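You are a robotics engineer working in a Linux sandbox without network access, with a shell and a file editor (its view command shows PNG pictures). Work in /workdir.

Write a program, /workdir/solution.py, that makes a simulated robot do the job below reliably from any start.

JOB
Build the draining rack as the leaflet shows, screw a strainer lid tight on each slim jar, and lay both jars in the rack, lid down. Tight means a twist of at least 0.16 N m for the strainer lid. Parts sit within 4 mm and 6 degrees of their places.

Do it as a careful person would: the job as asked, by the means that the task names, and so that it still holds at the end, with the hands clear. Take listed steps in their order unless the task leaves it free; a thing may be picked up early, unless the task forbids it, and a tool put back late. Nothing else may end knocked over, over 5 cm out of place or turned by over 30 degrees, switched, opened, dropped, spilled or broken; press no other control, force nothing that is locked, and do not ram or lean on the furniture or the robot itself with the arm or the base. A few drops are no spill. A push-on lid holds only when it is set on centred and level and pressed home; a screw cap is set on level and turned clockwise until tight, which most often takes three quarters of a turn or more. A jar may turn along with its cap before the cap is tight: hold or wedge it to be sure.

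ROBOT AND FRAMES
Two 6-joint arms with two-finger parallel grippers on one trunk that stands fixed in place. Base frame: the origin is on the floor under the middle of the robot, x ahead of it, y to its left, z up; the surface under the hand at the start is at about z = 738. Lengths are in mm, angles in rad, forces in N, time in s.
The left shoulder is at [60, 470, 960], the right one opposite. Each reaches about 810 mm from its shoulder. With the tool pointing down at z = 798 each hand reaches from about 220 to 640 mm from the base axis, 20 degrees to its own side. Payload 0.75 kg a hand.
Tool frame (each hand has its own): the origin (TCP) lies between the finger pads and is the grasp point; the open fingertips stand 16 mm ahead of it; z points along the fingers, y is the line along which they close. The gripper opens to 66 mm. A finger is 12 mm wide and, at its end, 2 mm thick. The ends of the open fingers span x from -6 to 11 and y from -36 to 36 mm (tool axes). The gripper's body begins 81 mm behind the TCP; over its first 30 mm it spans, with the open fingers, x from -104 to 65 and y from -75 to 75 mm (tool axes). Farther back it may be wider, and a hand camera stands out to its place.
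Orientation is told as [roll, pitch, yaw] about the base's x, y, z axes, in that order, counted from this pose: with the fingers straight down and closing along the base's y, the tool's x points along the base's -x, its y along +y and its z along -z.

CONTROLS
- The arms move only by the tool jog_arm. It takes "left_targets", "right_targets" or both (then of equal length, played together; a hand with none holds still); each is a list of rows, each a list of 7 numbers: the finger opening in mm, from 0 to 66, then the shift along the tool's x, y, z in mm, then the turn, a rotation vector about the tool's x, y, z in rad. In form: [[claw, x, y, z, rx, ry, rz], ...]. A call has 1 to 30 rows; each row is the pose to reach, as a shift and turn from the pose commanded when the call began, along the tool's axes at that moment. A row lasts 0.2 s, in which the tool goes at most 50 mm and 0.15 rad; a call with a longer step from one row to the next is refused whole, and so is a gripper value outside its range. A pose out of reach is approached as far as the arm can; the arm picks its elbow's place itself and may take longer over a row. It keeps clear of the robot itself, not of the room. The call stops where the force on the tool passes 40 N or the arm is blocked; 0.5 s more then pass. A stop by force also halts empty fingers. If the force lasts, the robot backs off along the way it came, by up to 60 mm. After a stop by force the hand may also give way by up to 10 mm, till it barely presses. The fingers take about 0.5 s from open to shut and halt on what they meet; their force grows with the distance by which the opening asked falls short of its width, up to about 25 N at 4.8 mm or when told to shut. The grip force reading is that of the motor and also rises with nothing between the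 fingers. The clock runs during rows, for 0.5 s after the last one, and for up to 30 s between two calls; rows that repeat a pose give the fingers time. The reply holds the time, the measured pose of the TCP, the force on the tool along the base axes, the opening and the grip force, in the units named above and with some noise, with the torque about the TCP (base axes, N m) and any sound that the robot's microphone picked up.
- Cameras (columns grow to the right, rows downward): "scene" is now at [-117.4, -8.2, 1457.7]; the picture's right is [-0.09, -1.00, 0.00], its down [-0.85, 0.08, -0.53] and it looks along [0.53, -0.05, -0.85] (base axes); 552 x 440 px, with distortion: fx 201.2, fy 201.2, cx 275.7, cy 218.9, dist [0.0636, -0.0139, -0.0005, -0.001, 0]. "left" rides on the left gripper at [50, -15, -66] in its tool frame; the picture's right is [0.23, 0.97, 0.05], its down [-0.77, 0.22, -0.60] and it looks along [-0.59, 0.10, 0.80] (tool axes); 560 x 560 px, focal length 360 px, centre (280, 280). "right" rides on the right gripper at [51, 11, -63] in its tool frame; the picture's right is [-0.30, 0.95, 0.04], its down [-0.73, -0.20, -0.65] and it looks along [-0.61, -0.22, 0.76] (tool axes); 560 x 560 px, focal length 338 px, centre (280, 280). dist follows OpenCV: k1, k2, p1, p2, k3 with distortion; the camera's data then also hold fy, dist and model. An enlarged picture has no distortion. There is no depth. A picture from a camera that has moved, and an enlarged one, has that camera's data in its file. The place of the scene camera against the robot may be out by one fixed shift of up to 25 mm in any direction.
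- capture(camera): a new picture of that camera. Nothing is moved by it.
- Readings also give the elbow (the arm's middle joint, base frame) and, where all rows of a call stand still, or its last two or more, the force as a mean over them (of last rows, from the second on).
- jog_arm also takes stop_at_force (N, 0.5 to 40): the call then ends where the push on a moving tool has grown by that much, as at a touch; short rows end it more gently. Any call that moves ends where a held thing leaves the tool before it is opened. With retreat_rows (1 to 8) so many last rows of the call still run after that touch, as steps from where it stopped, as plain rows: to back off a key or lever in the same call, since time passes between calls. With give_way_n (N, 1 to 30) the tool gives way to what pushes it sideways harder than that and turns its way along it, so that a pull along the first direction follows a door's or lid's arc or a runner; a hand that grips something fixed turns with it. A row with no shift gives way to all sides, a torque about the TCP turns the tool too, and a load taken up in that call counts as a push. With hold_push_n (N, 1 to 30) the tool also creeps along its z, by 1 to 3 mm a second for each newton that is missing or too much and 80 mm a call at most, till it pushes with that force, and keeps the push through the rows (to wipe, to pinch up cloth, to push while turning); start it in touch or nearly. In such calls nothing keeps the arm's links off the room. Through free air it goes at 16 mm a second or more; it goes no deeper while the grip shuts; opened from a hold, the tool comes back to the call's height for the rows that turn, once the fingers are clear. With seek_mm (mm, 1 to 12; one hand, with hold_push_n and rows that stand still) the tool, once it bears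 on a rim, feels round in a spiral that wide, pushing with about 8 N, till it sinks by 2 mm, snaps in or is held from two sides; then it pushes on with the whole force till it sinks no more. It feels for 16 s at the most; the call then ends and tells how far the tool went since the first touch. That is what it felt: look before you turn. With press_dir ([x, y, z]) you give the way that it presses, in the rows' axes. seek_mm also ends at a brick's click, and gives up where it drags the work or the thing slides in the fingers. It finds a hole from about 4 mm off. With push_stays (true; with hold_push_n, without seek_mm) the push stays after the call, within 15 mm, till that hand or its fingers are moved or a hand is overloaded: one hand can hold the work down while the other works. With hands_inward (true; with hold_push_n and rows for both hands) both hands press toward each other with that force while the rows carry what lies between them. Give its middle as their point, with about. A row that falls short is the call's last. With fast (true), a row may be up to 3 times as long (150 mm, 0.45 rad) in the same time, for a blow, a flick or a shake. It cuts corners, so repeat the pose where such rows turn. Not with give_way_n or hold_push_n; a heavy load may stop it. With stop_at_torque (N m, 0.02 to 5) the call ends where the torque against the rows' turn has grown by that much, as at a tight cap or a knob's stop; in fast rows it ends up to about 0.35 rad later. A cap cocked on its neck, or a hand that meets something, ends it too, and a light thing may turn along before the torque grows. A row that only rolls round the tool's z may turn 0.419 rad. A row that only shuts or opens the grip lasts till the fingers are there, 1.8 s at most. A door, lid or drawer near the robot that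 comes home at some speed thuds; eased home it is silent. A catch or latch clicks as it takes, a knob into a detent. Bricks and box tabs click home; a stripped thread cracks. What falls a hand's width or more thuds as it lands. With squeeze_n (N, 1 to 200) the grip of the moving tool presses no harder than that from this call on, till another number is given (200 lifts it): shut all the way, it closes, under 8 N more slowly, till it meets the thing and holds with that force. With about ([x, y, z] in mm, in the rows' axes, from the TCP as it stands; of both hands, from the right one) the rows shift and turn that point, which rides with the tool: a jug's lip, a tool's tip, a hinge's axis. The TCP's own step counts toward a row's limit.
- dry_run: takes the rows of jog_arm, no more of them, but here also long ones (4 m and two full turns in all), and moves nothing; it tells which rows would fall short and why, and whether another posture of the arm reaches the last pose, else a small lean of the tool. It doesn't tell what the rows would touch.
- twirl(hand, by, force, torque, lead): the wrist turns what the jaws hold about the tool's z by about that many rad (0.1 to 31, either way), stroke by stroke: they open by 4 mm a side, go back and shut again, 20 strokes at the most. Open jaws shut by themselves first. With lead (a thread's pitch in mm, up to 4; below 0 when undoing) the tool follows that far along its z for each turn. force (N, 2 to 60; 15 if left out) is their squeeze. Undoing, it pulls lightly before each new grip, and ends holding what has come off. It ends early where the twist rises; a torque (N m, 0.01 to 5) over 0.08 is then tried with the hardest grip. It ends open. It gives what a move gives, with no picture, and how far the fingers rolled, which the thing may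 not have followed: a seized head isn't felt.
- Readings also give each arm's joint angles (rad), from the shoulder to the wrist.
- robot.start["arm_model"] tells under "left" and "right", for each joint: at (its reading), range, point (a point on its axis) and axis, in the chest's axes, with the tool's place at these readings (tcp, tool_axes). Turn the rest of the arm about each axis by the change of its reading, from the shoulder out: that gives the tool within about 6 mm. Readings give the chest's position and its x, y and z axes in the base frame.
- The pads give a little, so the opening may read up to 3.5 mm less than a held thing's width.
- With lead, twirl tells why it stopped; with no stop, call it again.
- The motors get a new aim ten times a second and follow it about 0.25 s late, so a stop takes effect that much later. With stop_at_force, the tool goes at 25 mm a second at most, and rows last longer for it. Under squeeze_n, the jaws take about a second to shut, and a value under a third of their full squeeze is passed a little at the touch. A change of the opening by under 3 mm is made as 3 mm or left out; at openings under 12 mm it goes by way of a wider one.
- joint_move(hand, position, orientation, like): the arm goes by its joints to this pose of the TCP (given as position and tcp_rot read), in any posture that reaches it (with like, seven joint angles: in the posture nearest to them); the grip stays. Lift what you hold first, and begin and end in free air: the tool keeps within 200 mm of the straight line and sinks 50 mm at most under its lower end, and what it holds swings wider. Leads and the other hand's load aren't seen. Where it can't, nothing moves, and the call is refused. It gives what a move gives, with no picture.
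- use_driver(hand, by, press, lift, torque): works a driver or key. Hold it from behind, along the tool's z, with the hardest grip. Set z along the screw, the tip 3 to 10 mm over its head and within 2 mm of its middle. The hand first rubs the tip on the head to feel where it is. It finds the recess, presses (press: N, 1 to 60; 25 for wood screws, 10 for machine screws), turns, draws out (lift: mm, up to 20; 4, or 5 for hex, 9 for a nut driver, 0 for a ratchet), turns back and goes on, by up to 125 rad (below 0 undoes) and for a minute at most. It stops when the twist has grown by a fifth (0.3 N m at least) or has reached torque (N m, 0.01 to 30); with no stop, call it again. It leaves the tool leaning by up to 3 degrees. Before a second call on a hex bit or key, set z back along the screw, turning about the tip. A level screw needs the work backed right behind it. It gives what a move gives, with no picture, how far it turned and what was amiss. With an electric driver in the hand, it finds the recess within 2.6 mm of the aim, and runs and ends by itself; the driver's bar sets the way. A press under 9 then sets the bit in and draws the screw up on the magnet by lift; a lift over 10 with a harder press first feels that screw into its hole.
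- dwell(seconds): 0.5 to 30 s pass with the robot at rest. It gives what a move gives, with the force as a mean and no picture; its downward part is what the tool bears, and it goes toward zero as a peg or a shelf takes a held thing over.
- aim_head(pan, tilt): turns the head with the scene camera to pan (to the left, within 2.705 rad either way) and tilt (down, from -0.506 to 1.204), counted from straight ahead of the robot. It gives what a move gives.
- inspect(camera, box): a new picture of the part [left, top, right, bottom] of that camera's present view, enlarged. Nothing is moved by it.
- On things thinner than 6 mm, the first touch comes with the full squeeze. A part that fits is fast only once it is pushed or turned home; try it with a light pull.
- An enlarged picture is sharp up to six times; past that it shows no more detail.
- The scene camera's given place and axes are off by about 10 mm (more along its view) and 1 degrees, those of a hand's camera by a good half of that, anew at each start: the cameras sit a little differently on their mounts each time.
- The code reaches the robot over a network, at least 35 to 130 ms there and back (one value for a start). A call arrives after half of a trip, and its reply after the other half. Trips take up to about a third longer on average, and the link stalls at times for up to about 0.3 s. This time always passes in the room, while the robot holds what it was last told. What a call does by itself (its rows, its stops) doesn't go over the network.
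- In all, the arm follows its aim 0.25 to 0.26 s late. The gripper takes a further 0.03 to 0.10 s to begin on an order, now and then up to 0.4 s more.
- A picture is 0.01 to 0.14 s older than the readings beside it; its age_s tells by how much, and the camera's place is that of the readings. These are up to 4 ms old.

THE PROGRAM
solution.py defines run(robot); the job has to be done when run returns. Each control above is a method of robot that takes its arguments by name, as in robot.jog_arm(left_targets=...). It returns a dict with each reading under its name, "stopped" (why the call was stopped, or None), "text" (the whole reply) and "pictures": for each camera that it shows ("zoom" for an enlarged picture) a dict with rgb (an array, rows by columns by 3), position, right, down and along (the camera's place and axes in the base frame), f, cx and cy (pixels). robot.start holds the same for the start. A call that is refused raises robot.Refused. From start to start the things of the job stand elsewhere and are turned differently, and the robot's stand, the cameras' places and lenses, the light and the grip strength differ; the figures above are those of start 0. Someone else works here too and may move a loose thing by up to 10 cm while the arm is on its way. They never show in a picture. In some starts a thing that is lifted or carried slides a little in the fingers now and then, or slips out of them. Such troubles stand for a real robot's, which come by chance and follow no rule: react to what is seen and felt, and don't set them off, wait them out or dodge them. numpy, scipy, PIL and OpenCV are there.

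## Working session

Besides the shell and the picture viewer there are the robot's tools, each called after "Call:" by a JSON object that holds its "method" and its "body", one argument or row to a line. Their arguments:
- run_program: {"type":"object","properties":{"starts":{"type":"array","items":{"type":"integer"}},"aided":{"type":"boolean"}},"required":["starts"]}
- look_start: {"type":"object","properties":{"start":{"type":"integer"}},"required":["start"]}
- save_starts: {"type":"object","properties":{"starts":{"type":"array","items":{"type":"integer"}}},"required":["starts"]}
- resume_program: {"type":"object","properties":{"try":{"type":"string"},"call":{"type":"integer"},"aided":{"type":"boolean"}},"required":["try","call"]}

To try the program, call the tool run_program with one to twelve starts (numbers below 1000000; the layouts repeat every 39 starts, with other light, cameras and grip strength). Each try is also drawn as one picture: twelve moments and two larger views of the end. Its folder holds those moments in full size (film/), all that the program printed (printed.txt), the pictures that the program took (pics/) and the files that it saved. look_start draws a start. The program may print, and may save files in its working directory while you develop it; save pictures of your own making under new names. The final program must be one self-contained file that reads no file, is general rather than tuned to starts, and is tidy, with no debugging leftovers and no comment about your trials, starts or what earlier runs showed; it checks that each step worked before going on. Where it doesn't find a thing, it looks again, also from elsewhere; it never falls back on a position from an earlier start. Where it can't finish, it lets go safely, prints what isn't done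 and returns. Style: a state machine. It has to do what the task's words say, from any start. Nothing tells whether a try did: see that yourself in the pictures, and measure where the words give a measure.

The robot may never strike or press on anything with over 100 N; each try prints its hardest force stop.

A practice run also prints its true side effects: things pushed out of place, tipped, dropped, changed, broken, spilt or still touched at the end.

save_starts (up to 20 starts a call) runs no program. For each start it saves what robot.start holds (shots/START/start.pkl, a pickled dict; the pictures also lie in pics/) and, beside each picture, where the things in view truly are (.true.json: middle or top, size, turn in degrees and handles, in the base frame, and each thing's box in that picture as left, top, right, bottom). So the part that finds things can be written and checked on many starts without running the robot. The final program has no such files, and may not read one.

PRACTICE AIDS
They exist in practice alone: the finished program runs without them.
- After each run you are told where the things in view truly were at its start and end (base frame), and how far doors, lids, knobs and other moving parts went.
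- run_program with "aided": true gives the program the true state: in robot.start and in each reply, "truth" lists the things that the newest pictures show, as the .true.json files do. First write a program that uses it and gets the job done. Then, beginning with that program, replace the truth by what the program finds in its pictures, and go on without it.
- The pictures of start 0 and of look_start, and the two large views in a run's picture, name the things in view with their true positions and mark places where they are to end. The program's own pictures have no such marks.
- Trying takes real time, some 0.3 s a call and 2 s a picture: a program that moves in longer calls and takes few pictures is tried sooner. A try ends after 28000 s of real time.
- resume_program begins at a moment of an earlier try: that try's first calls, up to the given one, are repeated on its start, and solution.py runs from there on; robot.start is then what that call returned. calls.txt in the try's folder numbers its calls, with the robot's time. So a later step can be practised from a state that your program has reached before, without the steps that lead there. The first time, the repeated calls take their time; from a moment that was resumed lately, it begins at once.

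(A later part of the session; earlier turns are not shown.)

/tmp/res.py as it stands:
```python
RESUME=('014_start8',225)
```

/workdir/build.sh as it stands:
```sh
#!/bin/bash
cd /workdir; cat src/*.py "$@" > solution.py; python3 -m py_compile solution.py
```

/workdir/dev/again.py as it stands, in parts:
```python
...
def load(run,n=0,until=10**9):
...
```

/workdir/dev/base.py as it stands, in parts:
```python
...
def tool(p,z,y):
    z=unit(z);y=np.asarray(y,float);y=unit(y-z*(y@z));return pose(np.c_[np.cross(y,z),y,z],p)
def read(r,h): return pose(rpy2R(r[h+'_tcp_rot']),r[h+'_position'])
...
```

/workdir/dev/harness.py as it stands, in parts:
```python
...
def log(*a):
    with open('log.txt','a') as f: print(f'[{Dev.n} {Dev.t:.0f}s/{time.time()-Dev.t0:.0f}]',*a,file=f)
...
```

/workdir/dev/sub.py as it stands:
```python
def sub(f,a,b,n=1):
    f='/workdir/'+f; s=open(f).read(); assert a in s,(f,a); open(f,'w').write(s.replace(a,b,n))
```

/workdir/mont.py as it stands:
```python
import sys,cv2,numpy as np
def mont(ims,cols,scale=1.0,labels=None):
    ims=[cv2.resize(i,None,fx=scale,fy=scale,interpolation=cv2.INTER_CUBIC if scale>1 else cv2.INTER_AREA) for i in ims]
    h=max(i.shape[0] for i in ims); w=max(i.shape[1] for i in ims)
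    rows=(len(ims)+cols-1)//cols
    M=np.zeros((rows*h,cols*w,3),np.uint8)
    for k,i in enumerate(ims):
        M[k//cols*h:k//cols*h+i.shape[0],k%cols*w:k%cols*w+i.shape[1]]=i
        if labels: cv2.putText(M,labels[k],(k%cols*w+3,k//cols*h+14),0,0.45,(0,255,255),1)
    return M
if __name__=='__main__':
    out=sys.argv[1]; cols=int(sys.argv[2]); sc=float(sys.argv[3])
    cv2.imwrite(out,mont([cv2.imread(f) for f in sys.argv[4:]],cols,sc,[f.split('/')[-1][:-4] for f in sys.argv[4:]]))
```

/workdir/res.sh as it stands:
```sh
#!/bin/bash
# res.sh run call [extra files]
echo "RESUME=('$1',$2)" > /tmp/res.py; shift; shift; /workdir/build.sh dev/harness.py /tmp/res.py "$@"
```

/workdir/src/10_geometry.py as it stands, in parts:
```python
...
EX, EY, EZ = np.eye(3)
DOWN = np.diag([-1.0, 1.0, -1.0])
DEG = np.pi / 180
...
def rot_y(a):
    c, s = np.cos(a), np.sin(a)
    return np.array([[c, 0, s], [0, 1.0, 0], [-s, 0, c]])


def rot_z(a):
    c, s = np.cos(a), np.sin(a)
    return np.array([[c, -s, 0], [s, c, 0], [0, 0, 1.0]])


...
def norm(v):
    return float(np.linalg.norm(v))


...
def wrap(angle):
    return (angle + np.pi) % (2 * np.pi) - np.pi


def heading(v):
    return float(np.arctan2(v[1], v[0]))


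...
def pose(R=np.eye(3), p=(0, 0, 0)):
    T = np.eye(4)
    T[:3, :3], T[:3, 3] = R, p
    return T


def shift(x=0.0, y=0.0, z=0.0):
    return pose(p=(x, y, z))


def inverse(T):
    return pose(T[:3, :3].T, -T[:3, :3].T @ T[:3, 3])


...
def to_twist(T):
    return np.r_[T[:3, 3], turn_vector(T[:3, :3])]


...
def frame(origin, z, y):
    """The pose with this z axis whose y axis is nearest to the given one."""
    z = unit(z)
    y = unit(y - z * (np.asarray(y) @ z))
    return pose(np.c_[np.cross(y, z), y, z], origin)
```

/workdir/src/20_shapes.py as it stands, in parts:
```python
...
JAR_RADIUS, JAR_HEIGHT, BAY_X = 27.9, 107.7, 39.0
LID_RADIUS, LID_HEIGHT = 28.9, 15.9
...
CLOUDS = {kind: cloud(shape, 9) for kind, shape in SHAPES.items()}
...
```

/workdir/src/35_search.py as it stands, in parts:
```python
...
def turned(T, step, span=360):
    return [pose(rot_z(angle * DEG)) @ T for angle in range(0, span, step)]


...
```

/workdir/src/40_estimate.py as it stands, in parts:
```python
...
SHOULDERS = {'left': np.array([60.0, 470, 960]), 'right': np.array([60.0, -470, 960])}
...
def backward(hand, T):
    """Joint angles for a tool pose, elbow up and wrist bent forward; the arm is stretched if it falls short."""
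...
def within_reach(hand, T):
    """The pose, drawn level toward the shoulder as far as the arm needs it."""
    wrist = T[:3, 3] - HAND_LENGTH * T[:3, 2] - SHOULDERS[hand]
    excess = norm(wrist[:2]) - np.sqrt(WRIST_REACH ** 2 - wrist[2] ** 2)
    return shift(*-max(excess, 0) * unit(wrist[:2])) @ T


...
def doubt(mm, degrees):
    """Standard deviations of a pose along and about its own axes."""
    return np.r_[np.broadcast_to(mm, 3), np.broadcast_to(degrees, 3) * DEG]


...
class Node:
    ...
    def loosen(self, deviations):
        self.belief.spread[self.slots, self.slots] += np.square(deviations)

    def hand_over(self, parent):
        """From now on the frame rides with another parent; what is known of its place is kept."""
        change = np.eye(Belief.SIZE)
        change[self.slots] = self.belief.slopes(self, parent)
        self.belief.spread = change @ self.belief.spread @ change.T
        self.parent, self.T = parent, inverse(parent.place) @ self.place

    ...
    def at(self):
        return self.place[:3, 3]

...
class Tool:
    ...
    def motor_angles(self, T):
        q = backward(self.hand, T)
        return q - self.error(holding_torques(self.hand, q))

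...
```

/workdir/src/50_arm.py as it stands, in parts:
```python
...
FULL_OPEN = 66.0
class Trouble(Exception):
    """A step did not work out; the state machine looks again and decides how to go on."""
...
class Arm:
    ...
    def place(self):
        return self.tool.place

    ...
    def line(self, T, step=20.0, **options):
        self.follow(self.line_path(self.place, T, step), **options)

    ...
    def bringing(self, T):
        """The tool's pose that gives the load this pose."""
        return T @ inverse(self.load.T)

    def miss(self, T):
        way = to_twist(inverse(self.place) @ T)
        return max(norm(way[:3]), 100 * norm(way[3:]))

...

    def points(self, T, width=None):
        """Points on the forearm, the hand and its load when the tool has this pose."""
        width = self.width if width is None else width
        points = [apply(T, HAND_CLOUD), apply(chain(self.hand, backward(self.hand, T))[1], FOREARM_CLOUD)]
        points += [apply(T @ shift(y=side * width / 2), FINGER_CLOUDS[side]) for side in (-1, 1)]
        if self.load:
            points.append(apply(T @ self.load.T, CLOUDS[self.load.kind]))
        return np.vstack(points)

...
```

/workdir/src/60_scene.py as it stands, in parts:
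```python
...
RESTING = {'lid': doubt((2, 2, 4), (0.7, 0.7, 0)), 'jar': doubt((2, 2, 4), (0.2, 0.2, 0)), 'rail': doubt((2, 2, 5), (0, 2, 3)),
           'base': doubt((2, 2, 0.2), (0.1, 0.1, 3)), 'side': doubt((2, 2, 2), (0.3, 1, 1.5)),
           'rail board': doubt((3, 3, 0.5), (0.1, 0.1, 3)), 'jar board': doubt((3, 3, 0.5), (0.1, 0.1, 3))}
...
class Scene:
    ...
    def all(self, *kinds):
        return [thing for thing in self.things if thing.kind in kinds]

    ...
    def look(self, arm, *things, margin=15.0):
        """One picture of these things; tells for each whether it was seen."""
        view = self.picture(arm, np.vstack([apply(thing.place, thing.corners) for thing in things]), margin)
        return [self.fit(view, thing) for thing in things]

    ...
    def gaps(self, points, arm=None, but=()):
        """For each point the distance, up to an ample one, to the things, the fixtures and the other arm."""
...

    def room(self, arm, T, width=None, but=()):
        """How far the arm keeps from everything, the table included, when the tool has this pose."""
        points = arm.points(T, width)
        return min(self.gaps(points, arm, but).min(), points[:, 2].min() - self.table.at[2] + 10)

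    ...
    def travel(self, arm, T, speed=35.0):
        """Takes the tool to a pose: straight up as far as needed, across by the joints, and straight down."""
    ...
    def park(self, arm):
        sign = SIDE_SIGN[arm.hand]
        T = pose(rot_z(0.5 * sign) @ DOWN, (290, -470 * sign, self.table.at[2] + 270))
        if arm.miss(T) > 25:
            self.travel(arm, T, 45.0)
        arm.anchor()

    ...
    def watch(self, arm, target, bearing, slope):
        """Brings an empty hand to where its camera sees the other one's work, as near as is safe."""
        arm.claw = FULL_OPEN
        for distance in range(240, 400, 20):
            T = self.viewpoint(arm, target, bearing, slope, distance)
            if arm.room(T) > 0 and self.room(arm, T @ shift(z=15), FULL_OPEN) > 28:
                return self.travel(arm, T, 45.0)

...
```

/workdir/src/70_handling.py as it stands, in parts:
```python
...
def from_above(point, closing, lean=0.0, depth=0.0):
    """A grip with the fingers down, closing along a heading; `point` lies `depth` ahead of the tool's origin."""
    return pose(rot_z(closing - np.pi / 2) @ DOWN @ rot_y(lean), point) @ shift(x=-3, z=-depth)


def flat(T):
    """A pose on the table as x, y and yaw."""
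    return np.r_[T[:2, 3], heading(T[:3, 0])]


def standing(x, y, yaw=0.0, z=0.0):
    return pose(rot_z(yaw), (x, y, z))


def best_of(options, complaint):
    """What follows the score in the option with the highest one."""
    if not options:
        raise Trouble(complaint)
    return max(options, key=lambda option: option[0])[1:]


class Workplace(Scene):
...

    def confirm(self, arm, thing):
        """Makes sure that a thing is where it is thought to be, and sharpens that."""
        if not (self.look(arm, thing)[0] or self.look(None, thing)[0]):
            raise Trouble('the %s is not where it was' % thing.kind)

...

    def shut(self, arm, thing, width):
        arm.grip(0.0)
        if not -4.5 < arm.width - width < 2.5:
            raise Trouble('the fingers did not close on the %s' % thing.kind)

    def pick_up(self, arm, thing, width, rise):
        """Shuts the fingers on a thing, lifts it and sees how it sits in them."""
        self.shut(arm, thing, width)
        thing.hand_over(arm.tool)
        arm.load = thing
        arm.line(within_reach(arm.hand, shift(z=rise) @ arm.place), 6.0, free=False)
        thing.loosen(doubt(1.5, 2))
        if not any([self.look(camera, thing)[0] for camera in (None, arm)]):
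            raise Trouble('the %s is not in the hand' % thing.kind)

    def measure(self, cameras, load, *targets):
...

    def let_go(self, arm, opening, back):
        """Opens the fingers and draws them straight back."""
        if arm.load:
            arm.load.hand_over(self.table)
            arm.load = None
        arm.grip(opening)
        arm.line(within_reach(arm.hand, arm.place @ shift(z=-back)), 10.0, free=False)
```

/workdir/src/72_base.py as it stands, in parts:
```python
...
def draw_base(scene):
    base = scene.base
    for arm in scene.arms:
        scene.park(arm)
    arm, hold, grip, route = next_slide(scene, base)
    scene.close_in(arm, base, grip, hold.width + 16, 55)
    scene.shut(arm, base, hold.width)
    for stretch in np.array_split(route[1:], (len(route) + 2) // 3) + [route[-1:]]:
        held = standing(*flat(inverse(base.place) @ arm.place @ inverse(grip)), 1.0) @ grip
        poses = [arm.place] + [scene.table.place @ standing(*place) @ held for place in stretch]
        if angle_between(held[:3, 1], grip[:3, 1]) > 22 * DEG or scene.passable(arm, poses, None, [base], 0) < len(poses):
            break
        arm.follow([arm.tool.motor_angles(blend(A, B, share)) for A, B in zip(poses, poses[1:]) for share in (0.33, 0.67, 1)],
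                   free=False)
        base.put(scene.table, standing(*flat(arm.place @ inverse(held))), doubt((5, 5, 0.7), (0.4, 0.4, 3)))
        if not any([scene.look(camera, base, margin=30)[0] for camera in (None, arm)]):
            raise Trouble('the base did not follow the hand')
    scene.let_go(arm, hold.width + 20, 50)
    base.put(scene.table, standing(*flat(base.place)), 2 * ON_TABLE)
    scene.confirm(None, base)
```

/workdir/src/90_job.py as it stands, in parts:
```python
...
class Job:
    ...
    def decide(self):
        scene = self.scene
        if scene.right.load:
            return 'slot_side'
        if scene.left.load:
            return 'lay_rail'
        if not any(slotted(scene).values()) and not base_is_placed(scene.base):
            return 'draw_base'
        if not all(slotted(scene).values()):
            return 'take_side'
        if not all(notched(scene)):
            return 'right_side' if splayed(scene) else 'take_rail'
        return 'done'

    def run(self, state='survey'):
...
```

```bash
cd /workdir && cat > src/78_jars.py <<'EOF'
# ---------------------------------------------------------------- closing the jars and laying them in the rack

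JAR_WIDTH, LID_WIDTH = 2 * JAR_RADIUS, 2 * LID_RADIUS
HOLD_HEIGHT = 76.0


def from_beside(bearing, pitch, height):
    """A grip round an upright axis, the hand pointing along a bearing and pitched down, its camera below."""
    return pose(rot_z(bearing) @ rot_y(pitch - np.pi / 2) @ DOWN, (0, 0, height))


def upright(thing):
    """A frame that stands like a round thing and is not turned."""
    return frame(thing.at, thing.place[:3, 2], EY)


def free_round(scene, kind, x, y, but=()):
    """How much room a thing would have if it stood there."""
    return scene.gaps(CLOUDS[kind] + (x, y, scene.table.at[2]), but=but).min()


def steadying_grip(bearing=-90 * DEG):
    return from_beside(bearing, 2.5 * DEG, HOLD_HEIGHT + 1)


def station(scene, jar):
    """A place where the left hand can hold a jar while the right one turns over it."""
    options = []
    for x, y in product(range(440, 490, 8), range(-85, -10, 8)):
        T = scene.table.place @ shift(x, y)
        if scene.right.room(T @ from_above((0, 0, 150), np.pi / 2)) > 0.05:
            room = min(scene.room(scene.left, T @ steadying_grip() @ shift(z=-back), FULL_OPEN, [jar]) for back in (0, 12))
            reach = norm((T[:3, 3] - SHOULDERS['right'])[:2])
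            options.append((min(room, free_round(scene, 'jar', x, y, [jar]), 16) - reach / 20, T))
    return best_of(options, 'there is no place to close a jar')[0]


def round_grip(scene, arm, things, pitches, height, back):
    """Of upright round things the one, and the grip on it, that leave the hand most room."""
    options = []
    for thing, (rank, pitch), bearing in product(things, enumerate(pitches), np.arange(0, 360, 12) * DEG):
        T = upright(thing) @ from_beside(bearing, pitch * DEG, height)
        ease = min(arm.room(T), arm.room(T @ shift(z=-back)))
        if ease > 0.07:
            room = min(scene.room(arm, T @ shift(z=-way), FULL_OPEN, [thing]) for way in (0, back / 2))
            aside = abs(wrap(bearing - heading(thing.at - SHOULDERS[arm.hand])))
            options.append((min(room, 12) + 12 * min(ease, 0.25) - 1.5 * rank - aside, thing, inverse(thing.place) @ T))
    return best_of(options, 'the hand does not get at a %s' % things[0].kind)


def take_jar(scene):
    scene.park(scene.left)
    jar, grip = round_grip(scene, scene.right, scene.all('jar'), (70, 60, 80, 50), 76, 70)
    scene.close_in(scene.right, jar, grip, FULL_OPEN, 70)
    scene.pick_up(scene.right, jar, JAR_WIDTH, 12)


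def stand_jar(scene):
    scene.set_down(scene.right, station(scene, scene.right.load))
    scene.let_go(scene.right, FULL_OPEN, 70)


def hold_jar(scene):
    jar = min(scene.all('jar'), key=lambda jar: norm(jar.at[:2] - (450, -45)))
    scene.watch(scene.right, jar.at + 60 * EZ, 75 * DEG, 45 * DEG)
    scene.close_in(scene.left, jar, inverse(jar.place) @ upright(jar) @ steadying_grip(), FULL_OPEN, 55, scene.right)
    scene.pick_up(scene.left, jar, JAR_WIDTH, 0)


def take_lid(scene):
    lid, grip = round_grip(scene, scene.right, scene.all('lid'), (90,), 18.5, 50)
    scene.close_in(scene.right, lid, grip @ shift(x=-3), FULL_OPEN, 50)
    scene.pick_up(scene.right, lid, LID_WIDTH, 30)


def set_lid(scene):
    arm, lid, jar = scene.right, scene.right.load, scene.left.load
    spins = [(-abs(arm.tool.motor_angles(arm.bringing(jar.place @ standing(0, 0, spin, 120)))[5] + 2.2), spin)
             for spin in np.arange(0, 360, 10) * DEG]
    spin, = best_of(spins, '')

    def goal(height):
        return arm.bringing(jar.place @ standing(0, 0, spin, height))

    def measure():
        scene.measure((scene.left, None, arm), lid, jar)
        off = inverse(jar.place) @ lid.place
        log('LID', off[:3, 3], off[:2, 2] / DEG, 'jar', jar.at, jar.place[:2, 2] / DEG, 'M', arm.reply['right_torque'], 'F', arm.reply['right_force'], arm.width, arm.tool.q[5] / DEG)

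    scene.travel(arm, goal(128))
    for height in (118, 112):
        measure()
        arm.reach(goal(height), 4.0, tries=2)
    measure()
    arm.line(goal(100), 2.0, free=False, push=-3 * EZ)
    measure()
    for k in range(15):
        spin -= 20 * DEG
        arm.line(goal(99.5), 25.0, free=False, push=-4 * EZ)
        measure()
    1 / 0


EOF
cat > /tmp/ed.py <<'EOF'
from sub import sub
f='src/70_handling.py'
s=open('/workdir/'+f).read()
a=s.index("    def confirm(");b=s.index("    def shut")
s=s[:a]+'''    def confirm(self, thing, *cameras):
        """Makes sure that a thing is where it is thought to be, and sharpens that."""
        if not any([self.look(camera, thing)[0] for camera in cameras]):
            raise Trouble('the %s is not where it was' % thing.kind)

    def close_in(self, arm, thing, grip, opening, back, helper=None):
        """Brings the open fingers round a thing; `grip` is the tool's pose in its frame."""
        arm.claw = FULL_OPEN
        self.travel(arm, backed_off(thing.place @ grip, back))
        thing.loosen(RESTING[thing.kind] / 3)
        self.confirm(thing, helper, arm)
        arm.claw = opening
        for distance in (back - 15, 0):
            arm.reach(backed_off(thing.place @ grip, distance), 10.0, 1.5, 1)
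            self.confirm(thing, helper, arm)
        if arm.miss(thing.place @ grip) > 1.2:
            arm.reach(thing.place @ grip, 4.0, 1.2, 2)

'''+s[b:]
s=s.replace('''        if not any([self.look(camera, thing)[0] for camera in (None, arm)]):
            raise Trouble('the %s is not in the hand' % thing.kind)
''','''        self.confirm(thing, None, arm)
''').replace("arm.line(within_reach(arm.hand, arm.place @ shift(z=-back)), 10.0, free=False)","arm.line(within_reach(arm.hand, backed_off(arm.place, back)), 10.0, free=False)")
s=s.replace('''def flat(T)''','''def backed_off(T, distance):
    """The tool drawn back along its fingers, and lifted a little if they are level."""
    return shift(z=distance * max(0.5 + T[2, 2], 0)) @ T @ shift(z=-distance)


def flat(T)''').replace('''    def let_go(''','''    def set_down(self, arm, T):
        """Stands the held thing at a place, turned whichever way suits the arm."""
        options = []
        for spin in np.arange(0, 360, 12) * DEG:
            goal = arm.bringing(T @ pose(rot_z(spin)))
            if min(arm.room(goal), arm.room(backed_off(goal, 70))) > 0.07:
                room = min(self.room(arm, backed_off(goal, way), FULL_OPEN, loaded=False) for way in (0, 30, 60))
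                options.append((min(room, 15) - 3 * norm(to_twist(inverse(arm.place) @ goal)[3:]), T @ pose(rot_z(spin))))
        T, = best_of(options, 'the %s cannot be set down there' % arm.load.kind)
        self.travel(arm, arm.bringing(shift(z=8) @ T))
        self.measure((None, arm), arm.load)
        arm.line(arm.bringing(shift(z=-2) @ T), 3.0, free=False)

    def let_go(''')
s=s.replace('''            arm.load.hand_over(self.table)
''','''            arm.load.hand_over(self.table)
            arm.load.loosen(doubt(1, 1))
''')
open('/workdir/'+f,'w').write(s)
sub('src/72_base.py','scene.confirm(None, base)','scene.confirm(base, None)')
sub('src/60_scene.py','def room(self, arm, T, width=None, but=()):','def room(self, arm, T, width=None, but=(), loaded=True):')
sub('src/60_scene.py','arm.points(T, width)','arm.points(T, width, loaded)')
sub('src/50_arm.py','def points(self, T, width=None):','def points(self, T, width=None, loaded=True):')
sub('src/50_arm.py','        if self.load:\n            points','        if self.load and loaded:\n            points')
f='src/90_job.py'
sub(f,'''            return 'slot_side'
        if scene.left.load:
            return 'lay_rail'
''','''            return {'side': 'slot_side', 'jar': 'stand_jar', 'lid': 'set_lid'}[scene.right.load.kind]
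        if scene.left.load:
            return {'rail': 'lay_rail', 'jar': 'take_lid'}[scene.left.load.kind]
''')
sub(f,'''        return 'done'
''','''        if any(norm(jar.at[:2] - (450, -45)) < 60 for jar in scene.all('jar')):
            return 'hold_jar'
        return 'take_jar'
''')
EOF
./py /tmp/ed.py; ./res.sh 015_start8 337; tail -3 runs/015_start8/calls.txt
```

```text
335 451.9 s inspect
336 452.2 s inspect
337 452.4 s inspect
```

Call:
{"method": "resume_program", "body": {
  "try": "015_start8",
  "call": 337,
  "aided": true
}}

```text
start 8: the program ran to its end; ended at 583 s after 130 calls; force stops 0; side effects: dr jar0 is still touched; dr lid0 is still touched; picture: runs/016_start8/film.png
truly, at the start (base frame, mm): rack base middle [517.0, -23.0, 742.0], turned -99.0 degrees; rack rail middle [517.0, 237.0, 759.0], turned -1.0 degrees; rack rail middle [572.0, 236.0, 759.0], turned -1.0 degrees; rack rail middle [627.0, 236.0, 759.0], turned -1.0 degrees; rack side middle [577.0, -389.0, 792.0], turned 94.0 degrees; slim jar middle [606.0, -200.0, 794.0], turned -138.0 degrees; rack side middle [571.0, -421.0, 792.0], turned 91.0 degrees; slim jar middle [629.0, -307.0, 794.0], turned 150.0 degrees; strainer lid middle [506.0, -221.0, 748.0], turned 78.0 degrees; strainer lid middle [518.0, -331.0, 748.0], turned 152.0 degrees; jar board middle [570.0, -306.0, 743.0], turned -89.0 degrees
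truly, at the end (base frame, mm): rack base middle [301.0, -49.0, 742.0], turned 90.0 degrees; rack rail middle [337.0, -50.0, 779.0], turned 0.0 degrees; rack rail middle [284.0, -49.0, 796.0], turned 0.0 degrees; rack rail middle [249.0, -49.0, 831.0], turned 180.0 degrees; rack side middle [295.0, -137.0, 790.0], turned 90.0 degrees; slim jar middle [453.0, -86.0, 787.0], turned -138.0 degrees; rack side middle [296.0, 41.0, 790.0], turned 90.0 degrees; slim jar middle [629.0, -307.0, 794.0], turned 150.0 degrees; strainer lid middle [454.0, -85.0, 839.0], turned -73.0 degrees; strainer lid middle [519.0, -331.0, 748.0], turned 152.0 degrees; jar board middle [570.0, -306.0, 743.0], turned -89.0 degrees; rail board middle [571.0, 236.0, 746.0], turned -91.0 degrees; rack leaflet middle [846.0, -25.0, 865.0], turned -96.0 degrees
EXC "solution.py", line 1738, in step
    globals()[state](self.scene)
    ~~~~~~~~~~~~~~~~^^^^^^^^^^^^
  File "solution.py", line 1680, in set_lid
    1 / 0
    ~~^~~
ZeroDivisionError: division by zero
```

```bash
cd /workdir && R=$(ls -d runs/* | tail -1); echo $R; grep -vE "END|decide" $R/log.txt | awk '/LID/{n++} n<3 || !/match/' | cut -c1-200
```

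```text
runs/016_start8
[337 0s/124] STATE take_jar
[340 463s/132]   match scene jar n=144 q=0.72 s=0.6 [ 0.17  0.05  0.15 -0.06 -0.01 -0.  ]
[341 463s/133]   match right jar n=388 q=0.80 s=0.9 [-0.28  0.02  0.28  0.13  0.11 -0.17]
[343 465s/135]   match scene jar n=133 q=0.71 s=0.5 [ 0.07 -0.04 -0.05 -0.04 -0.02 -0.  ]
[344 465s/135]   match right jar n=389 q=0.77 s=0.4 [-0.1   0.2   0.03  0.04  0.03 -0.02]
[346 468s/138]   match scene jar n=63 q=0.69 s=1.1 [ 0.1  -0.1   0.   -0.05 -0.02 -0.  ]
[347 468s/138]   match right jar n=398 q=0.58 s=0.8 [-0.15 -0.07 -0.25  0.09  0.09 -0.14]
[350 471s/142]   match scene jar n=67 q=0.74 s=0.6 [ 0.27 -0.11  0.65  0.29 -0.54 -0.37]
[351 471s/143]   match right jar n=399 q=0.60 s=1.5 [ 0.01 -0.29  0.49 -0.11  0.43  0.27]
[351 471s/143] STATE stand_jar
[353 476s/149]   match scene jar n=46 q=0.46 s=0.8 [-0.45  0.68 -0.11 -0.04 -0.12 -0.25]
[354 476s/149]   match right jar n=361 q=0.57 s=0.3 [-0.11  0.01 -0.04  0.02  0.05  0.08]
[357 483s/155] STATE hold_jar
[360 494s/162]   match right jar n=382 q=0.79 s=0.4 [ 0.46 -0.52  0.09 -0.25 -0.08  0.  ]
[361 494s/163]   match left jar n=285 q=0.60 s=1.0 [-0.44 -0.73  0.56 -0.26  0.33 -0.06]
[364 497s/165]   match right jar n=382 q=0.76 s=0.1 [ 0.01 -0.    0.02  0.02 -0.01  0.01]
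[365 497s/166]   match left jar n=312 q=0.59 s=0.7 [-0.17 -0.1   0.08 -0.11  0.18  0.08]
[367 500s/168]   match right jar n=382 q=0.67 s=0.2 [-0.01  0.   -0.01 -0.01  0.01 -0.07]
[368 500s/169]   match left jar n=324 q=0.50 s=1.4 [-0.34 -1.09  0.92 -0.12 -0.25 -0.13]
[372 504s/173]   match scene jar n=142 q=0.76 s=0.8 [-0.69  0.98 -0.55 -0.33 -0.4  -0.04]
[373 504s/174]   match left jar n=314 q=0.42 s=1.1 [ 0.53 -0.2  -0.21  0.02 -0.44 -0.15]
[373 504s/174] STATE take_lid
[375 508s/180]   match scene lid n=123 q=0.85 s=0.6 [ 0.14  0.2   0.1  -0.04 -0.15 -0.  ]
[376 508s/180]   match right lid n=491 q=0.75 s=0.4 [ 0.21 -0.53 -0.08 -0.01  0.01  0.  ]
[378 510s/182]   match scene lid n=116 q=0.82 s=0.3 [ 0.03 -0.   -0.03 -0.02 -0.09 -0.  ]
[379 510s/183]   match right lid n=486 q=0.71 s=0.2 [-0.07  0.02  0.06  0.03  0.02 -0.  ]
[381 512s/186]   match scene lid n=56 q=0.73 s=0.5 [ 0.01  0.03 -0.02  0.01 -0.03 -0.  ]
[382 512s/187]   match right lid n=467 q=0.59 s=0.4 [ 0.25  0.05  0.11  0.07 -0.02 -0.01]
[385 517s/193]   match scene lid n=58 q=0.69 s=1.1 [-0.08  1.13 -0.15  1.72 -0.06 -0.15]
[386 517s/194]   match right lid n=468 q=0.60 s=0.9 [-0.04 -0.55 -0.13 -0.53  0.11  0.3 ]
[386 517s/194] STATE set_lid
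[389 526s/206]   match left jar n=302 q=0.49 s=0.7 [ 0.7   0.17 -0.51 -0.04  0.02 -0.21]
[389 526s/206]   match left lid n=113 q=0.80 s=1.4 [ 0.57 -1.59  0.29 -0.35  0.4   0.09]
[390 526s/207]   match scene jar n=113 q=0.38 s=0.9 [-0.17  0.12 -0.42 -0.01  0.23  0.02]
[390 526s/207]   match scene lid n=38 q=0.90 s=1.3 [ 0.49  0.53 -0.67  0.12  0.    0.3 ]
[391 526s/208]   match right jar n=59 q=0.61 s=3.5 [-1.71  1.23 -0.11  0.43  1.4   0.06]
[391 526s/208]   match right lid n=318 q=0.61 s=1.2 [-0.27  0.08 -0.1  -0.13 -0.03  0.05]
[391 526s/208] LID [ -1.68   0.14 127.64] [-1.37  0.49] jar [453.67 -83.07 732.37] [0.66 0.16] M [-0.13, 0.13, 0.02] F [1.5, 0.6, 2.1] 56.7 -128.40566440865814
[395 531s/214]   match left jar n=308 q=0.45 s=1.8 [-0.39 -0.15 -1.31 -0.03  0.03  0.12]
[395 531s/214]   match left lid n=108 q=0.84 s=1.0 [ 0.05 -0.61  0.19 -0.26 -0.08  0.08]
[396 531s/215]   match scene jar n=104 q=0.39 s=2.4 [-0.48 -0.77 -0.54 -0.18  0.13  0.27]
[396 531s/215]   match scene lid n=36 q=0.88 s=0.6 [ 0.06  0.02 -0.12 -0.03  0.09  0.18]
[397 531s/216]   match right jar n=44 q=0.52 s=3.9 [-1.19  1.65  0.66  0.23  0.45 -0.17]
[397 531s/216]   match right lid n=318 q=0.60 s=2.1 [-0.37  0.33 -0.08 -0.09 -0.01  0.05]
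[397 531s/216] LID [  0.09  -1.9  115.93] [-0.62  0.38] jar [453.14 -82.23 733.25] [0.97 0.12] M [0.14, -0.11, -0.01] F [-7.1, -7.0, -0.8] 56.7 -128.99369011822517
[401 535s/221]   match left jar n=310 q=0.42 s=2.7 [-0.04 -0.13 -2.63 -0.04  0.09  0.21]
[401 535s/221]   match left lid n=105 q=0.83 s=0.8 [ 0.5  -0.04  0.06 -0.11 -0.04 -0.  ]
[402 535s/221]   match scene jar n=97 q=0.36 s=2.9 [-0.2  -1.05 -0.7  -0.11  0.03  0.22]
[402 535s/221]   match scene lid n=33 q=0.85 s=0.8 [-0.03  0.02  0.07 -0.34 -0.17 -0.16]
[403 535s/222]   match right jar n=48 q=0.49 s=3.5 [-1.12  0.27  0.82  0.33  0.4   0.37]
[403 535s/222]   match right lid n=318 q=0.58 s=0.8 [-0.25 -0.01  0.02  0.03  0.14 -0.04]
[403 535s/222] LID [ -0.02   0.21 112.92] [-0.44 -0.46] jar [453.09 -82.18 733.16] [0.98 0.12] M [-0.1, 0.13, -0.02] F [-3.0, -1.4, 1.7] 56.7 -128.55706093348863
[407 539s/228] LID [-0.9  -0.35 99.54] [-0.79 -0.39] jar [452.49 -82.38 733.15] [1.13 0.11] M [-0.29, 0.25, 0.05] F [3.3, 1.9, 12.6] 56.7 -128.8603249714781
[411 542s/233] LID [ -0.92  -0.8  100.21] [-0.44  0.2 ] jar [452.96 -82.15 733.43] [1.56 0.18] M [-0.08, 0.08, 0.06] F [0.0, 1.4, 2.8] 56.7 -109.27420105032634
[415 544s/238] LID [ -0.93  -0.6  100.32] [-0.64  0.17] jar [453.34 -81.85 733.5 ] [1.77 0.25] M [-0.04, 0.07, 0.05] F [-2.0, -1.9, 6.6] 56.7 -89.54642697708869
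[419 547s/243] LID [-0.75 -0.35 99.57] [-0.51  0.19] jar [453.61 -81.69 733.73] [2.19 0.32] M [-0.15, 0.01, 0.07] F [1.2, 1.2, 6.5] 56.7 -70.04744969228688
[423 550s/248] LID [-0.53  0.29 98.66] [-0.93 -0.73] jar [453.63 -81.49 733.97] [2.53 0.41] M [0.05, -0.34, 0.02] F [-8.0, -7.6, 3.5] 56.7 -50.17514052584036
[427 553s/253] LID [-0.66  0.14 98.71] [-0.12  0.13] jar [453.47 -81.56 734.13] [2.53 0.43] M [0.01, -0.28, 0.02] F [-3.8, -4.0, 1.7] 56.8 -30.493195804554873
[431 556s/259] LID [-0.76 -0.29 98.55] [0.34 0.22] jar [453.41 -81.92 734.2 ] [2.06 0.37] M [0.04, -0.27, 0.03] F [0.5, 1.6, -5.9] 56.8 -11.29617757860033
[435 559s/264] LID [-0.53  0.29 97.9 ] [ 0.38 -0.29] jar [453.71 -82.05 733.92] [1.29 0.27] M [0.0, 0.19, 0.09] F [7.8, 7.4, -0.7] 56.8 8.684764771986726
[439 562s/269] LID [-0.61 -0.1  97.8 ] [ 0.05 -0.34] jar [454.1  -82.03 733.85] [0.97 0.28] M [0.09, -0.12, 0.05] F [3.4, 4.9, -2.7] 56.7 28.618387078266736
[443 565s/275] LID [-1.35  0.51 98.04] [-0.07 -0.28] jar [454.48 -82.41 733.51] [0.88 0.18] M [0.25, -0.25, 0.06] F [1.4, 1.7, -3.4] 56.6 48.23670608154938
[447 568s/280] LID [-0.96  0.26 98.07] [-0.41  0.15] jar [454.2  -82.35 733.78] [1.15 0.23] M [0.03, -0.07, 0.05] F [9.5, 8.5, -1.4] 56.6 68.49804521658447
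[451 571s/285] LID [-1.12  0.7  97.77] [-0.75  0.09] jar [454.22 -82.42 734.22] [1.44 0.27] M [0.03, -0.1, 0.08] F [8.2, 8.1, -1.0] 56.6 88.24153733179281
[455 574s/290] LID [-1.06 -0.   97.64] [-0.87  0.24] jar [453.77 -82.34 734.07] [1.63 0.27] M [-0.03, -0.21, 0.07] F [7.4, 8.3, -1.4] 56.6 108.18333442003016
[459 576s/295] LID [-1.03  0.6  97.04] [-0.8   0.21] jar [453.58 -82.6  734.39] [2.09 0.31] M [0.04, -0.28, 0.06] F [6.5, 6.9, -3.4] 56.4 127.87976150616187
[463 580s/301] LID [-0.97  0.28 96.88] [-0.63 -0.25] jar [452.11 -82.86 733.89] [2.07 0.24] M [-0.11, -0.26, 0.04] F [7.8, 9.4, -3.2] 56.4 147.96015027369032
[467 582s/306] LID [-2.88 -0.19 98.81] [-0.28  0.47] jar [453.77 -82.82 731.99] [1.9  0.25] M [0.02, -0.28, 0.02] F [-5.4, -6.2, 0.6] 56.4 168.23014197910192
[467 582s/306] Traceback (most recent call last):
  File "solution.py", line 1826, in run
    try: job.run(state)
         ~~~~~~~^^^^^^^
  File "solution.py", line 1733, in run
    state = self.step(state)
  File "solution.py", line 1818, in step
    return _step(job,state)
  File "solution.py", line 1738, in step
    globals()[state](self.scene)
    ~~~~~~~~~~~~~~~~^^^^^^^^^^^^
  File "solution.py", line 1680, in set_lid
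    1 / 0
    ~~^~~
ZeroDivisionError: division by zero
```

```bash
cd /workdir/runs/016_start8/ov; python ../../../mont.py ../../../pics/a.png 4 0.72 0367.jpg 0401.jpg 0402.jpg 0403.jpg 0347.jpg 0465.jpg 0466.jpg 0467.jpg
```

```text
(no output)
```

View /workdir/pics/a.png

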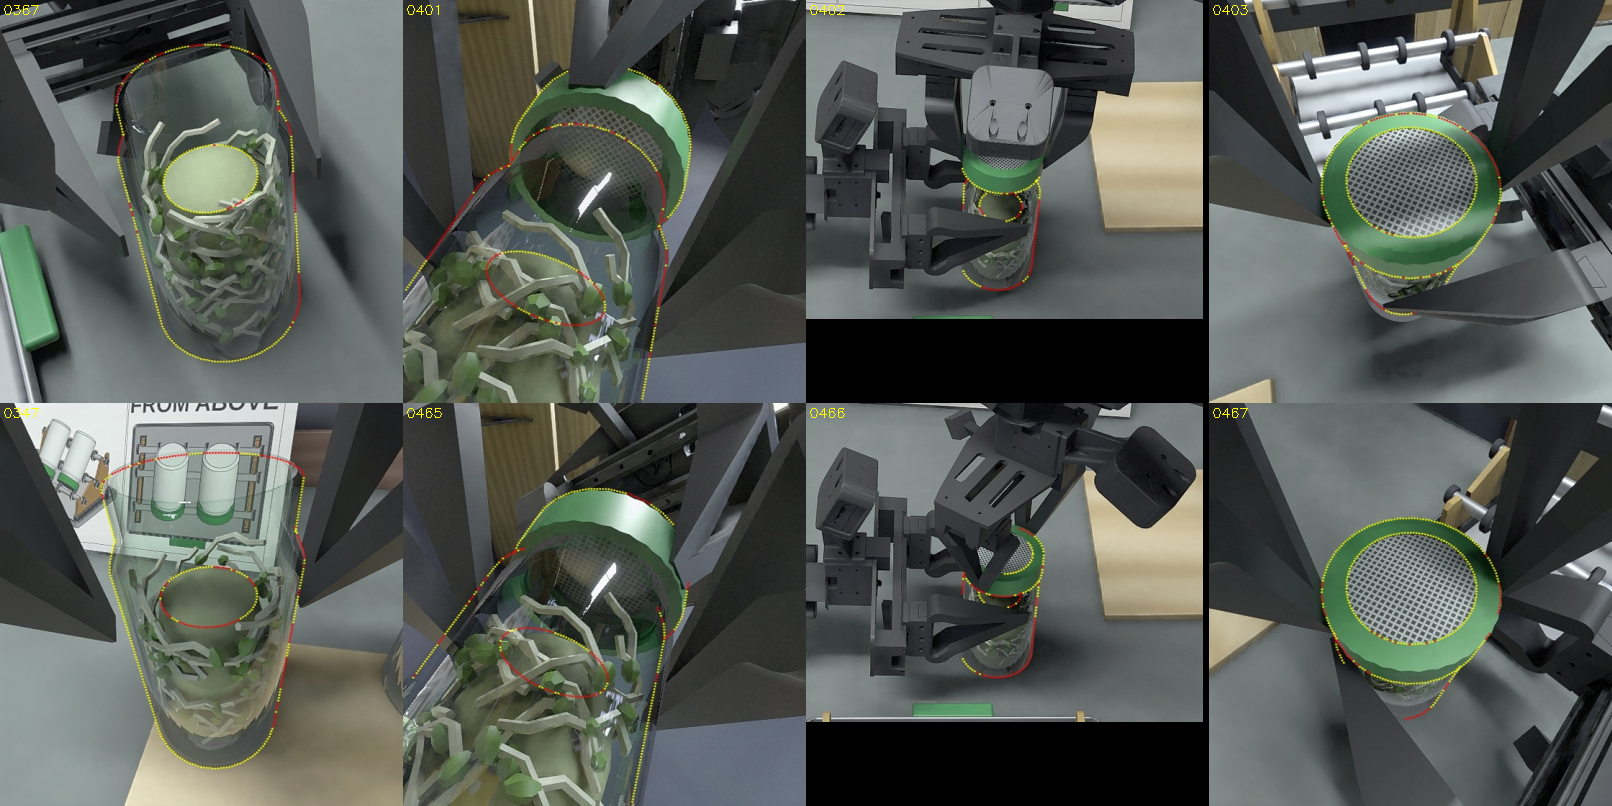

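```bash
cd /workdir && cat > /tmp/x.py <<'EOF'

def set_lid(scene):
    arm, lid, jar = scene.right, scene.right.load, scene.left.load
    spins = [(-abs(arm.tool.motor_angles(arm.bringing(jar.place @ standing(0, 0, spin, 120)))[5] + 2.4), spin)
             for spin in np.arange(0, 360, 10) * DEG]
    spin0, = best_of(spins, '');spin=spin0
    def goal(height):
        return arm.bringing(jar.place @ standing(0, 0, spin, height))
    def measure(cams=(scene.left, None, arm)):
        if cams: scene.measure(cams, lid)
        off = inverse(jar.place) @ lid.place
        log('LID', off[:3, 3], off[:2, 2] / DEG, 'M', arm.reply['right_torque'][2],arm.reply['left_torque'][2], 'F', arm.reply['right_force'][2], arm.width, '%.1f'%(arm.tool.q[5] / DEG),'%.2f'%((backward('right',arm.command)[5]-arm.tool.q[5])/.06))
    scene.travel(arm, goal(128))
    for height in (114,):
        measure()
        arm.reach(goal(height), 4.0, tries=2)
    measure()
    arm.line(goal(101), 2.0, free=False, push=-2 * EZ)
    measure()
    for k in range(2):
        spin -= 140 * DEG
        arm.line(goal(99-k), 25.0, free=False, push=-3 * EZ)
        measure()
    arm.line(goal(98), 25.0, free=False)
    arm.grip(66)
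    for k in range(2):
        spin += 140 * DEG
        arm.line(goal(98.5), 35.0, free=False)
    arm.grip(0)
    measure()
    over=0
    for k in range(36):
        spin -= 8 * DEG
        arm.line(goal(97), 25.0, free=False, push=-2 * EZ)
        measure(())
        over+=arm.reply['right_torque'][2]>.3
        if over>7: break
    measure()
    1/0
EOF
./res.sh 016_start8 386 /tmp/x.py
```

```text
(no output)
```

Call:
{"method": "resume_program", "body": {
  "try": "016_start8",
  "call": 386,
  "aided": true
}}

```text
start 8: the program ran to its end; ended at 609 s after 63 calls; force stops 0; side effects: dr jar0 is still touched; dr lid0 is still touched; picture: runs/017_start8/film.png
truly, at the start (base frame, mm): rack base middle [517.0, -23.0, 742.0], turned -99.0 degrees; rack rail middle [517.0, 237.0, 759.0], turned -1.0 degrees; rack rail middle [572.0, 236.0, 759.0], turned -1.0 degrees; rack rail middle [627.0, 236.0, 759.0], turned -1.0 degrees; rack side middle [577.0, -389.0, 792.0], turned 94.0 degrees; slim jar middle [606.0, -200.0, 794.0], turned -138.0 degrees; rack side middle [571.0, -421.0, 792.0], turned 91.0 degrees; slim jar middle [629.0, -307.0, 794.0], turned 150.0 degrees; strainer lid middle [506.0, -221.0, 748.0], turned 78.0 degrees; strainer lid middle [518.0, -331.0, 748.0], turned 152.0 degrees; jar board middle [570.0, -306.0, 743.0], turned -89.0 degrees
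truly, at the end (base frame, mm): rack base middle [301.0, -49.0, 742.0], turned 90.0 degrees; rack rail middle [337.0, -50.0, 779.0], turned 0.0 degrees; rack rail middle [284.0, -49.0, 796.0], turned 0.0 degrees; rack rail middle [249.0, -49.0, 831.0], turned 180.0 degrees; rack side middle [295.0, -137.0, 790.0], turned 90.0 degrees; slim jar middle [439.0, -75.0, 787.0], turned 166.0 degrees; rack side middle [296.0, 41.0, 790.0], turned 90.0 degrees; slim jar middle [629.0, -307.0, 794.0], turned 150.0 degrees; strainer lid middle [439.0, -75.0, 837.0], turned 92.0 degrees; strainer lid middle [519.0, -331.0, 748.0], turned 152.0 degrees; jar board middle [570.0, -306.0, 743.0], turned -89.0 degrees; rail board middle [571.0, 236.0, 746.0], turned -91.0 degrees; rack leaflet middle [846.0, -25.0, 865.0], turned -96.0 degrees
EXC ile "solution.py", line 1738, in step
    globals()[state](self.scene)
    ~~~~~~~~~~~~~~~~^^^^^^^^^^^^
  File "solution.py", line 1878, in set_lid
    1/0
    ~^~
ZeroDivisionError: division by zero
```

```bash
cd /workdir && R=$(ls -d runs/* | tail -1); echo $R; grep -E "LID|TEXT|STOP" $R/log.txt | cut -c1-200
```

```text
runs/017_start8
[391 526s/64] LID [  0.35  -0.26 129.12] [-0.58 -0.13] M 0.0 -0.03 F 1.1 56.7 -138.6 0.00
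[397 531s/71] LID [ -0.67   0.01 113.7 ] [-0.03 -0.11] M -0.01 -0.08 F -0.1 56.7 -138.6 0.02
[401 534s/77] LID [  0.32   0.34 101.49] [ 0.25 -0.02] M 0.0 -0.09 F 3.5 56.7 -138.5 -0.00
[405 541s/87] LID [ 0.7   0.58 99.61] [ 0.31 -0.58] M 0.05 0.0 F 3.1 56.7 1.3 0.27
[409 548s/97] LID [ 0.52  0.53 97.85] [-0.36 -0.63] M 0.08 -0.08 F 0.3 56.7 141.3 0.17
[417 563s/115] LID [ 0.57 -0.26 98.45] [0.33 0.14] M 0.01 -0.08 F -0.2 55.4 -137.8 -0.07
[418 565s/117] LID [ 0.09 -0.13 98.12] [-0.12 -0.15] M 0.05 0.01 F 1.0 55.3 -129.7 0.17
[419 567s/119] LID [ 0.31 -0.28 97.75] [ 0.   -0.16] M 0.05 -0.05 F 3.5 55.3 -121.5 0.14
[420 568s/121] LID [ 0.46 -0.32 97.55] [ 0.17 -0.09] M 0.01 -0.08 F 1.3 55.3 -113.7 0.21
[421 569s/123] LID [ 0.49 -0.45 97.53] [-0.12 -0.01] M 0.05 -0.03 F 5.5 55.3 -105.4 0.14
[422 571s/124] LID [ 0.6  -0.43 97.37] [ 0.06 -0.03] M 0.05 -0.13 F 2.4 55.3 -97.5 0.20
[423 572s/126] LID [ 0.93 -0.37 97.15] [-0.   -0.02] M 0.02 -0.03 F 2.9 55.3 -89.4 0.18
[424 573s/128] LID [ 0.87 -0.38 97.03] [ 0.11 -0.01] M 0.04 -0.04 F 1.3 55.3 -81.5 0.22
[425 575s/130] LID [ 0.64 -0.54 96.94] [-0.05  0.01] M 0.07 -0.02 F 4.0 55.3 -73.0 0.09
[426 576s/132] LID [ 0.6  -0.68 97.02] [0.1  0.13] M 0.05 -0.1 F 3.1 55.3 -65.1 0.12
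[427 578s/134] LID [ 0.5  -0.68 97.02] [0.03 0.03] M 0.04 -0.07 F 2.4 55.3 -57.1 0.15
[428 579s/136] LID [ 0.72 -0.65 96.82] [0.15 0.26] M 0.04 -0.05 F 0.4 55.3 -49.2 0.17
[429 580s/137] LID [ 0.33 -0.88 96.81] [0.02 0.01] M 0.05 0.0 F -1.1 55.3 -41.4 0.24
[430 582s/139] LID [ 0.32 -0.98 96.7 ] [0.14 0.11] M 0.04 -0.02 F 0.8 55.3 -33.0 0.12
[431 583s/141] LID [ 0.3  -0.54 96.59] [ 0.11 -0.01] M 0.05 0.0 F 2.0 55.3 -25.2 0.18
[432 584s/143] LID [ 0.32 -0.4  96.48] [0.21 0.07] M 0.07 0.04 F 0.2 55.3 -16.8 0.08
[433 586s/145] LID [ 0.06 -0.91 96.58] [-0.11 -0.12] M 0.03 0.02 F -4.3 55.3 -9.1 0.14
[434 587s/146] LID [ 0.16 -0.68 96.47] [ 0.02 -0.04] M 0.06 -0.07 F 1.8 55.3 -1.2 0.17
[435 588s/148] LID [ 0.36 -0.26 96.17] [0.27 0.17] M 0.11 -0.08 F 1.9 55.3 6.4 0.27
[436 590s/150] LID [ 0.14 -0.3  96.06] [0.15 0.11] M 0.13 -0.08 F -1.7 55.3 13.9 0.40
[437 591s/152] LID [-0.23 -0.51 96.26] [ 0.09 -0.01] M 0.23 -0.21 F -2.0 55.3 21.3 0.58
[438 592s/154] LID [-0.54 -0.6  96.15] [0.19 0.24] M 0.3 -0.24 F 0.5 55.3 29.0 0.63
[439 594s/156] LID [-1.16 -0.17 96.25] [-0.01 -0.04] M 0.54 -0.47 F -1.7 55.3 35.2 1.14
[440 596s/159] LID [-2.27  2.41 96.06] [0.28 0.13] M 0.46 -0.5 F 0.8 55.3 43.7 0.97
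[441 598s/163] LID [-5.37  3.35 95.79] [0.27 0.04] M 0.51 -0.43 F -4.4 55.3 51.3 1.07
[442 600s/166] LID [-6.76  4.95 98.31] [0.39 0.1 ] M 0.53 -0.39 F -7.6 55.3 59.7 0.94
[443 602s/169] LID [-7.95  7.59 96.73] [ 0.18 -0.16] M 0.73 -0.58 F -1.5 55.3 66.2 1.36
[444 605s/173] LID [-10.04   8.85  96.75] [ 0.39 -0.23] M 0.49 -0.45 F -6.1 55.3 75.1 1.07
[445 607s/176] LID [-10.73  11.56  96.57] [ 0.23 -0.44] M 0.61 -0.52 F -3.2 55.3 82.4 1.26
[446 609s/179] LID [-11.95  11.78  96.28] [ 0.23 -0.33] M 0.56 -0.62 F -3.5 55.4 90.6 1.16
[449 609s/181] LID [ 1.08 21.94 96.24] [ 0.44 -0.27] M 0.56 -0.62 F -3.5 55.4 90.7 1.15
```

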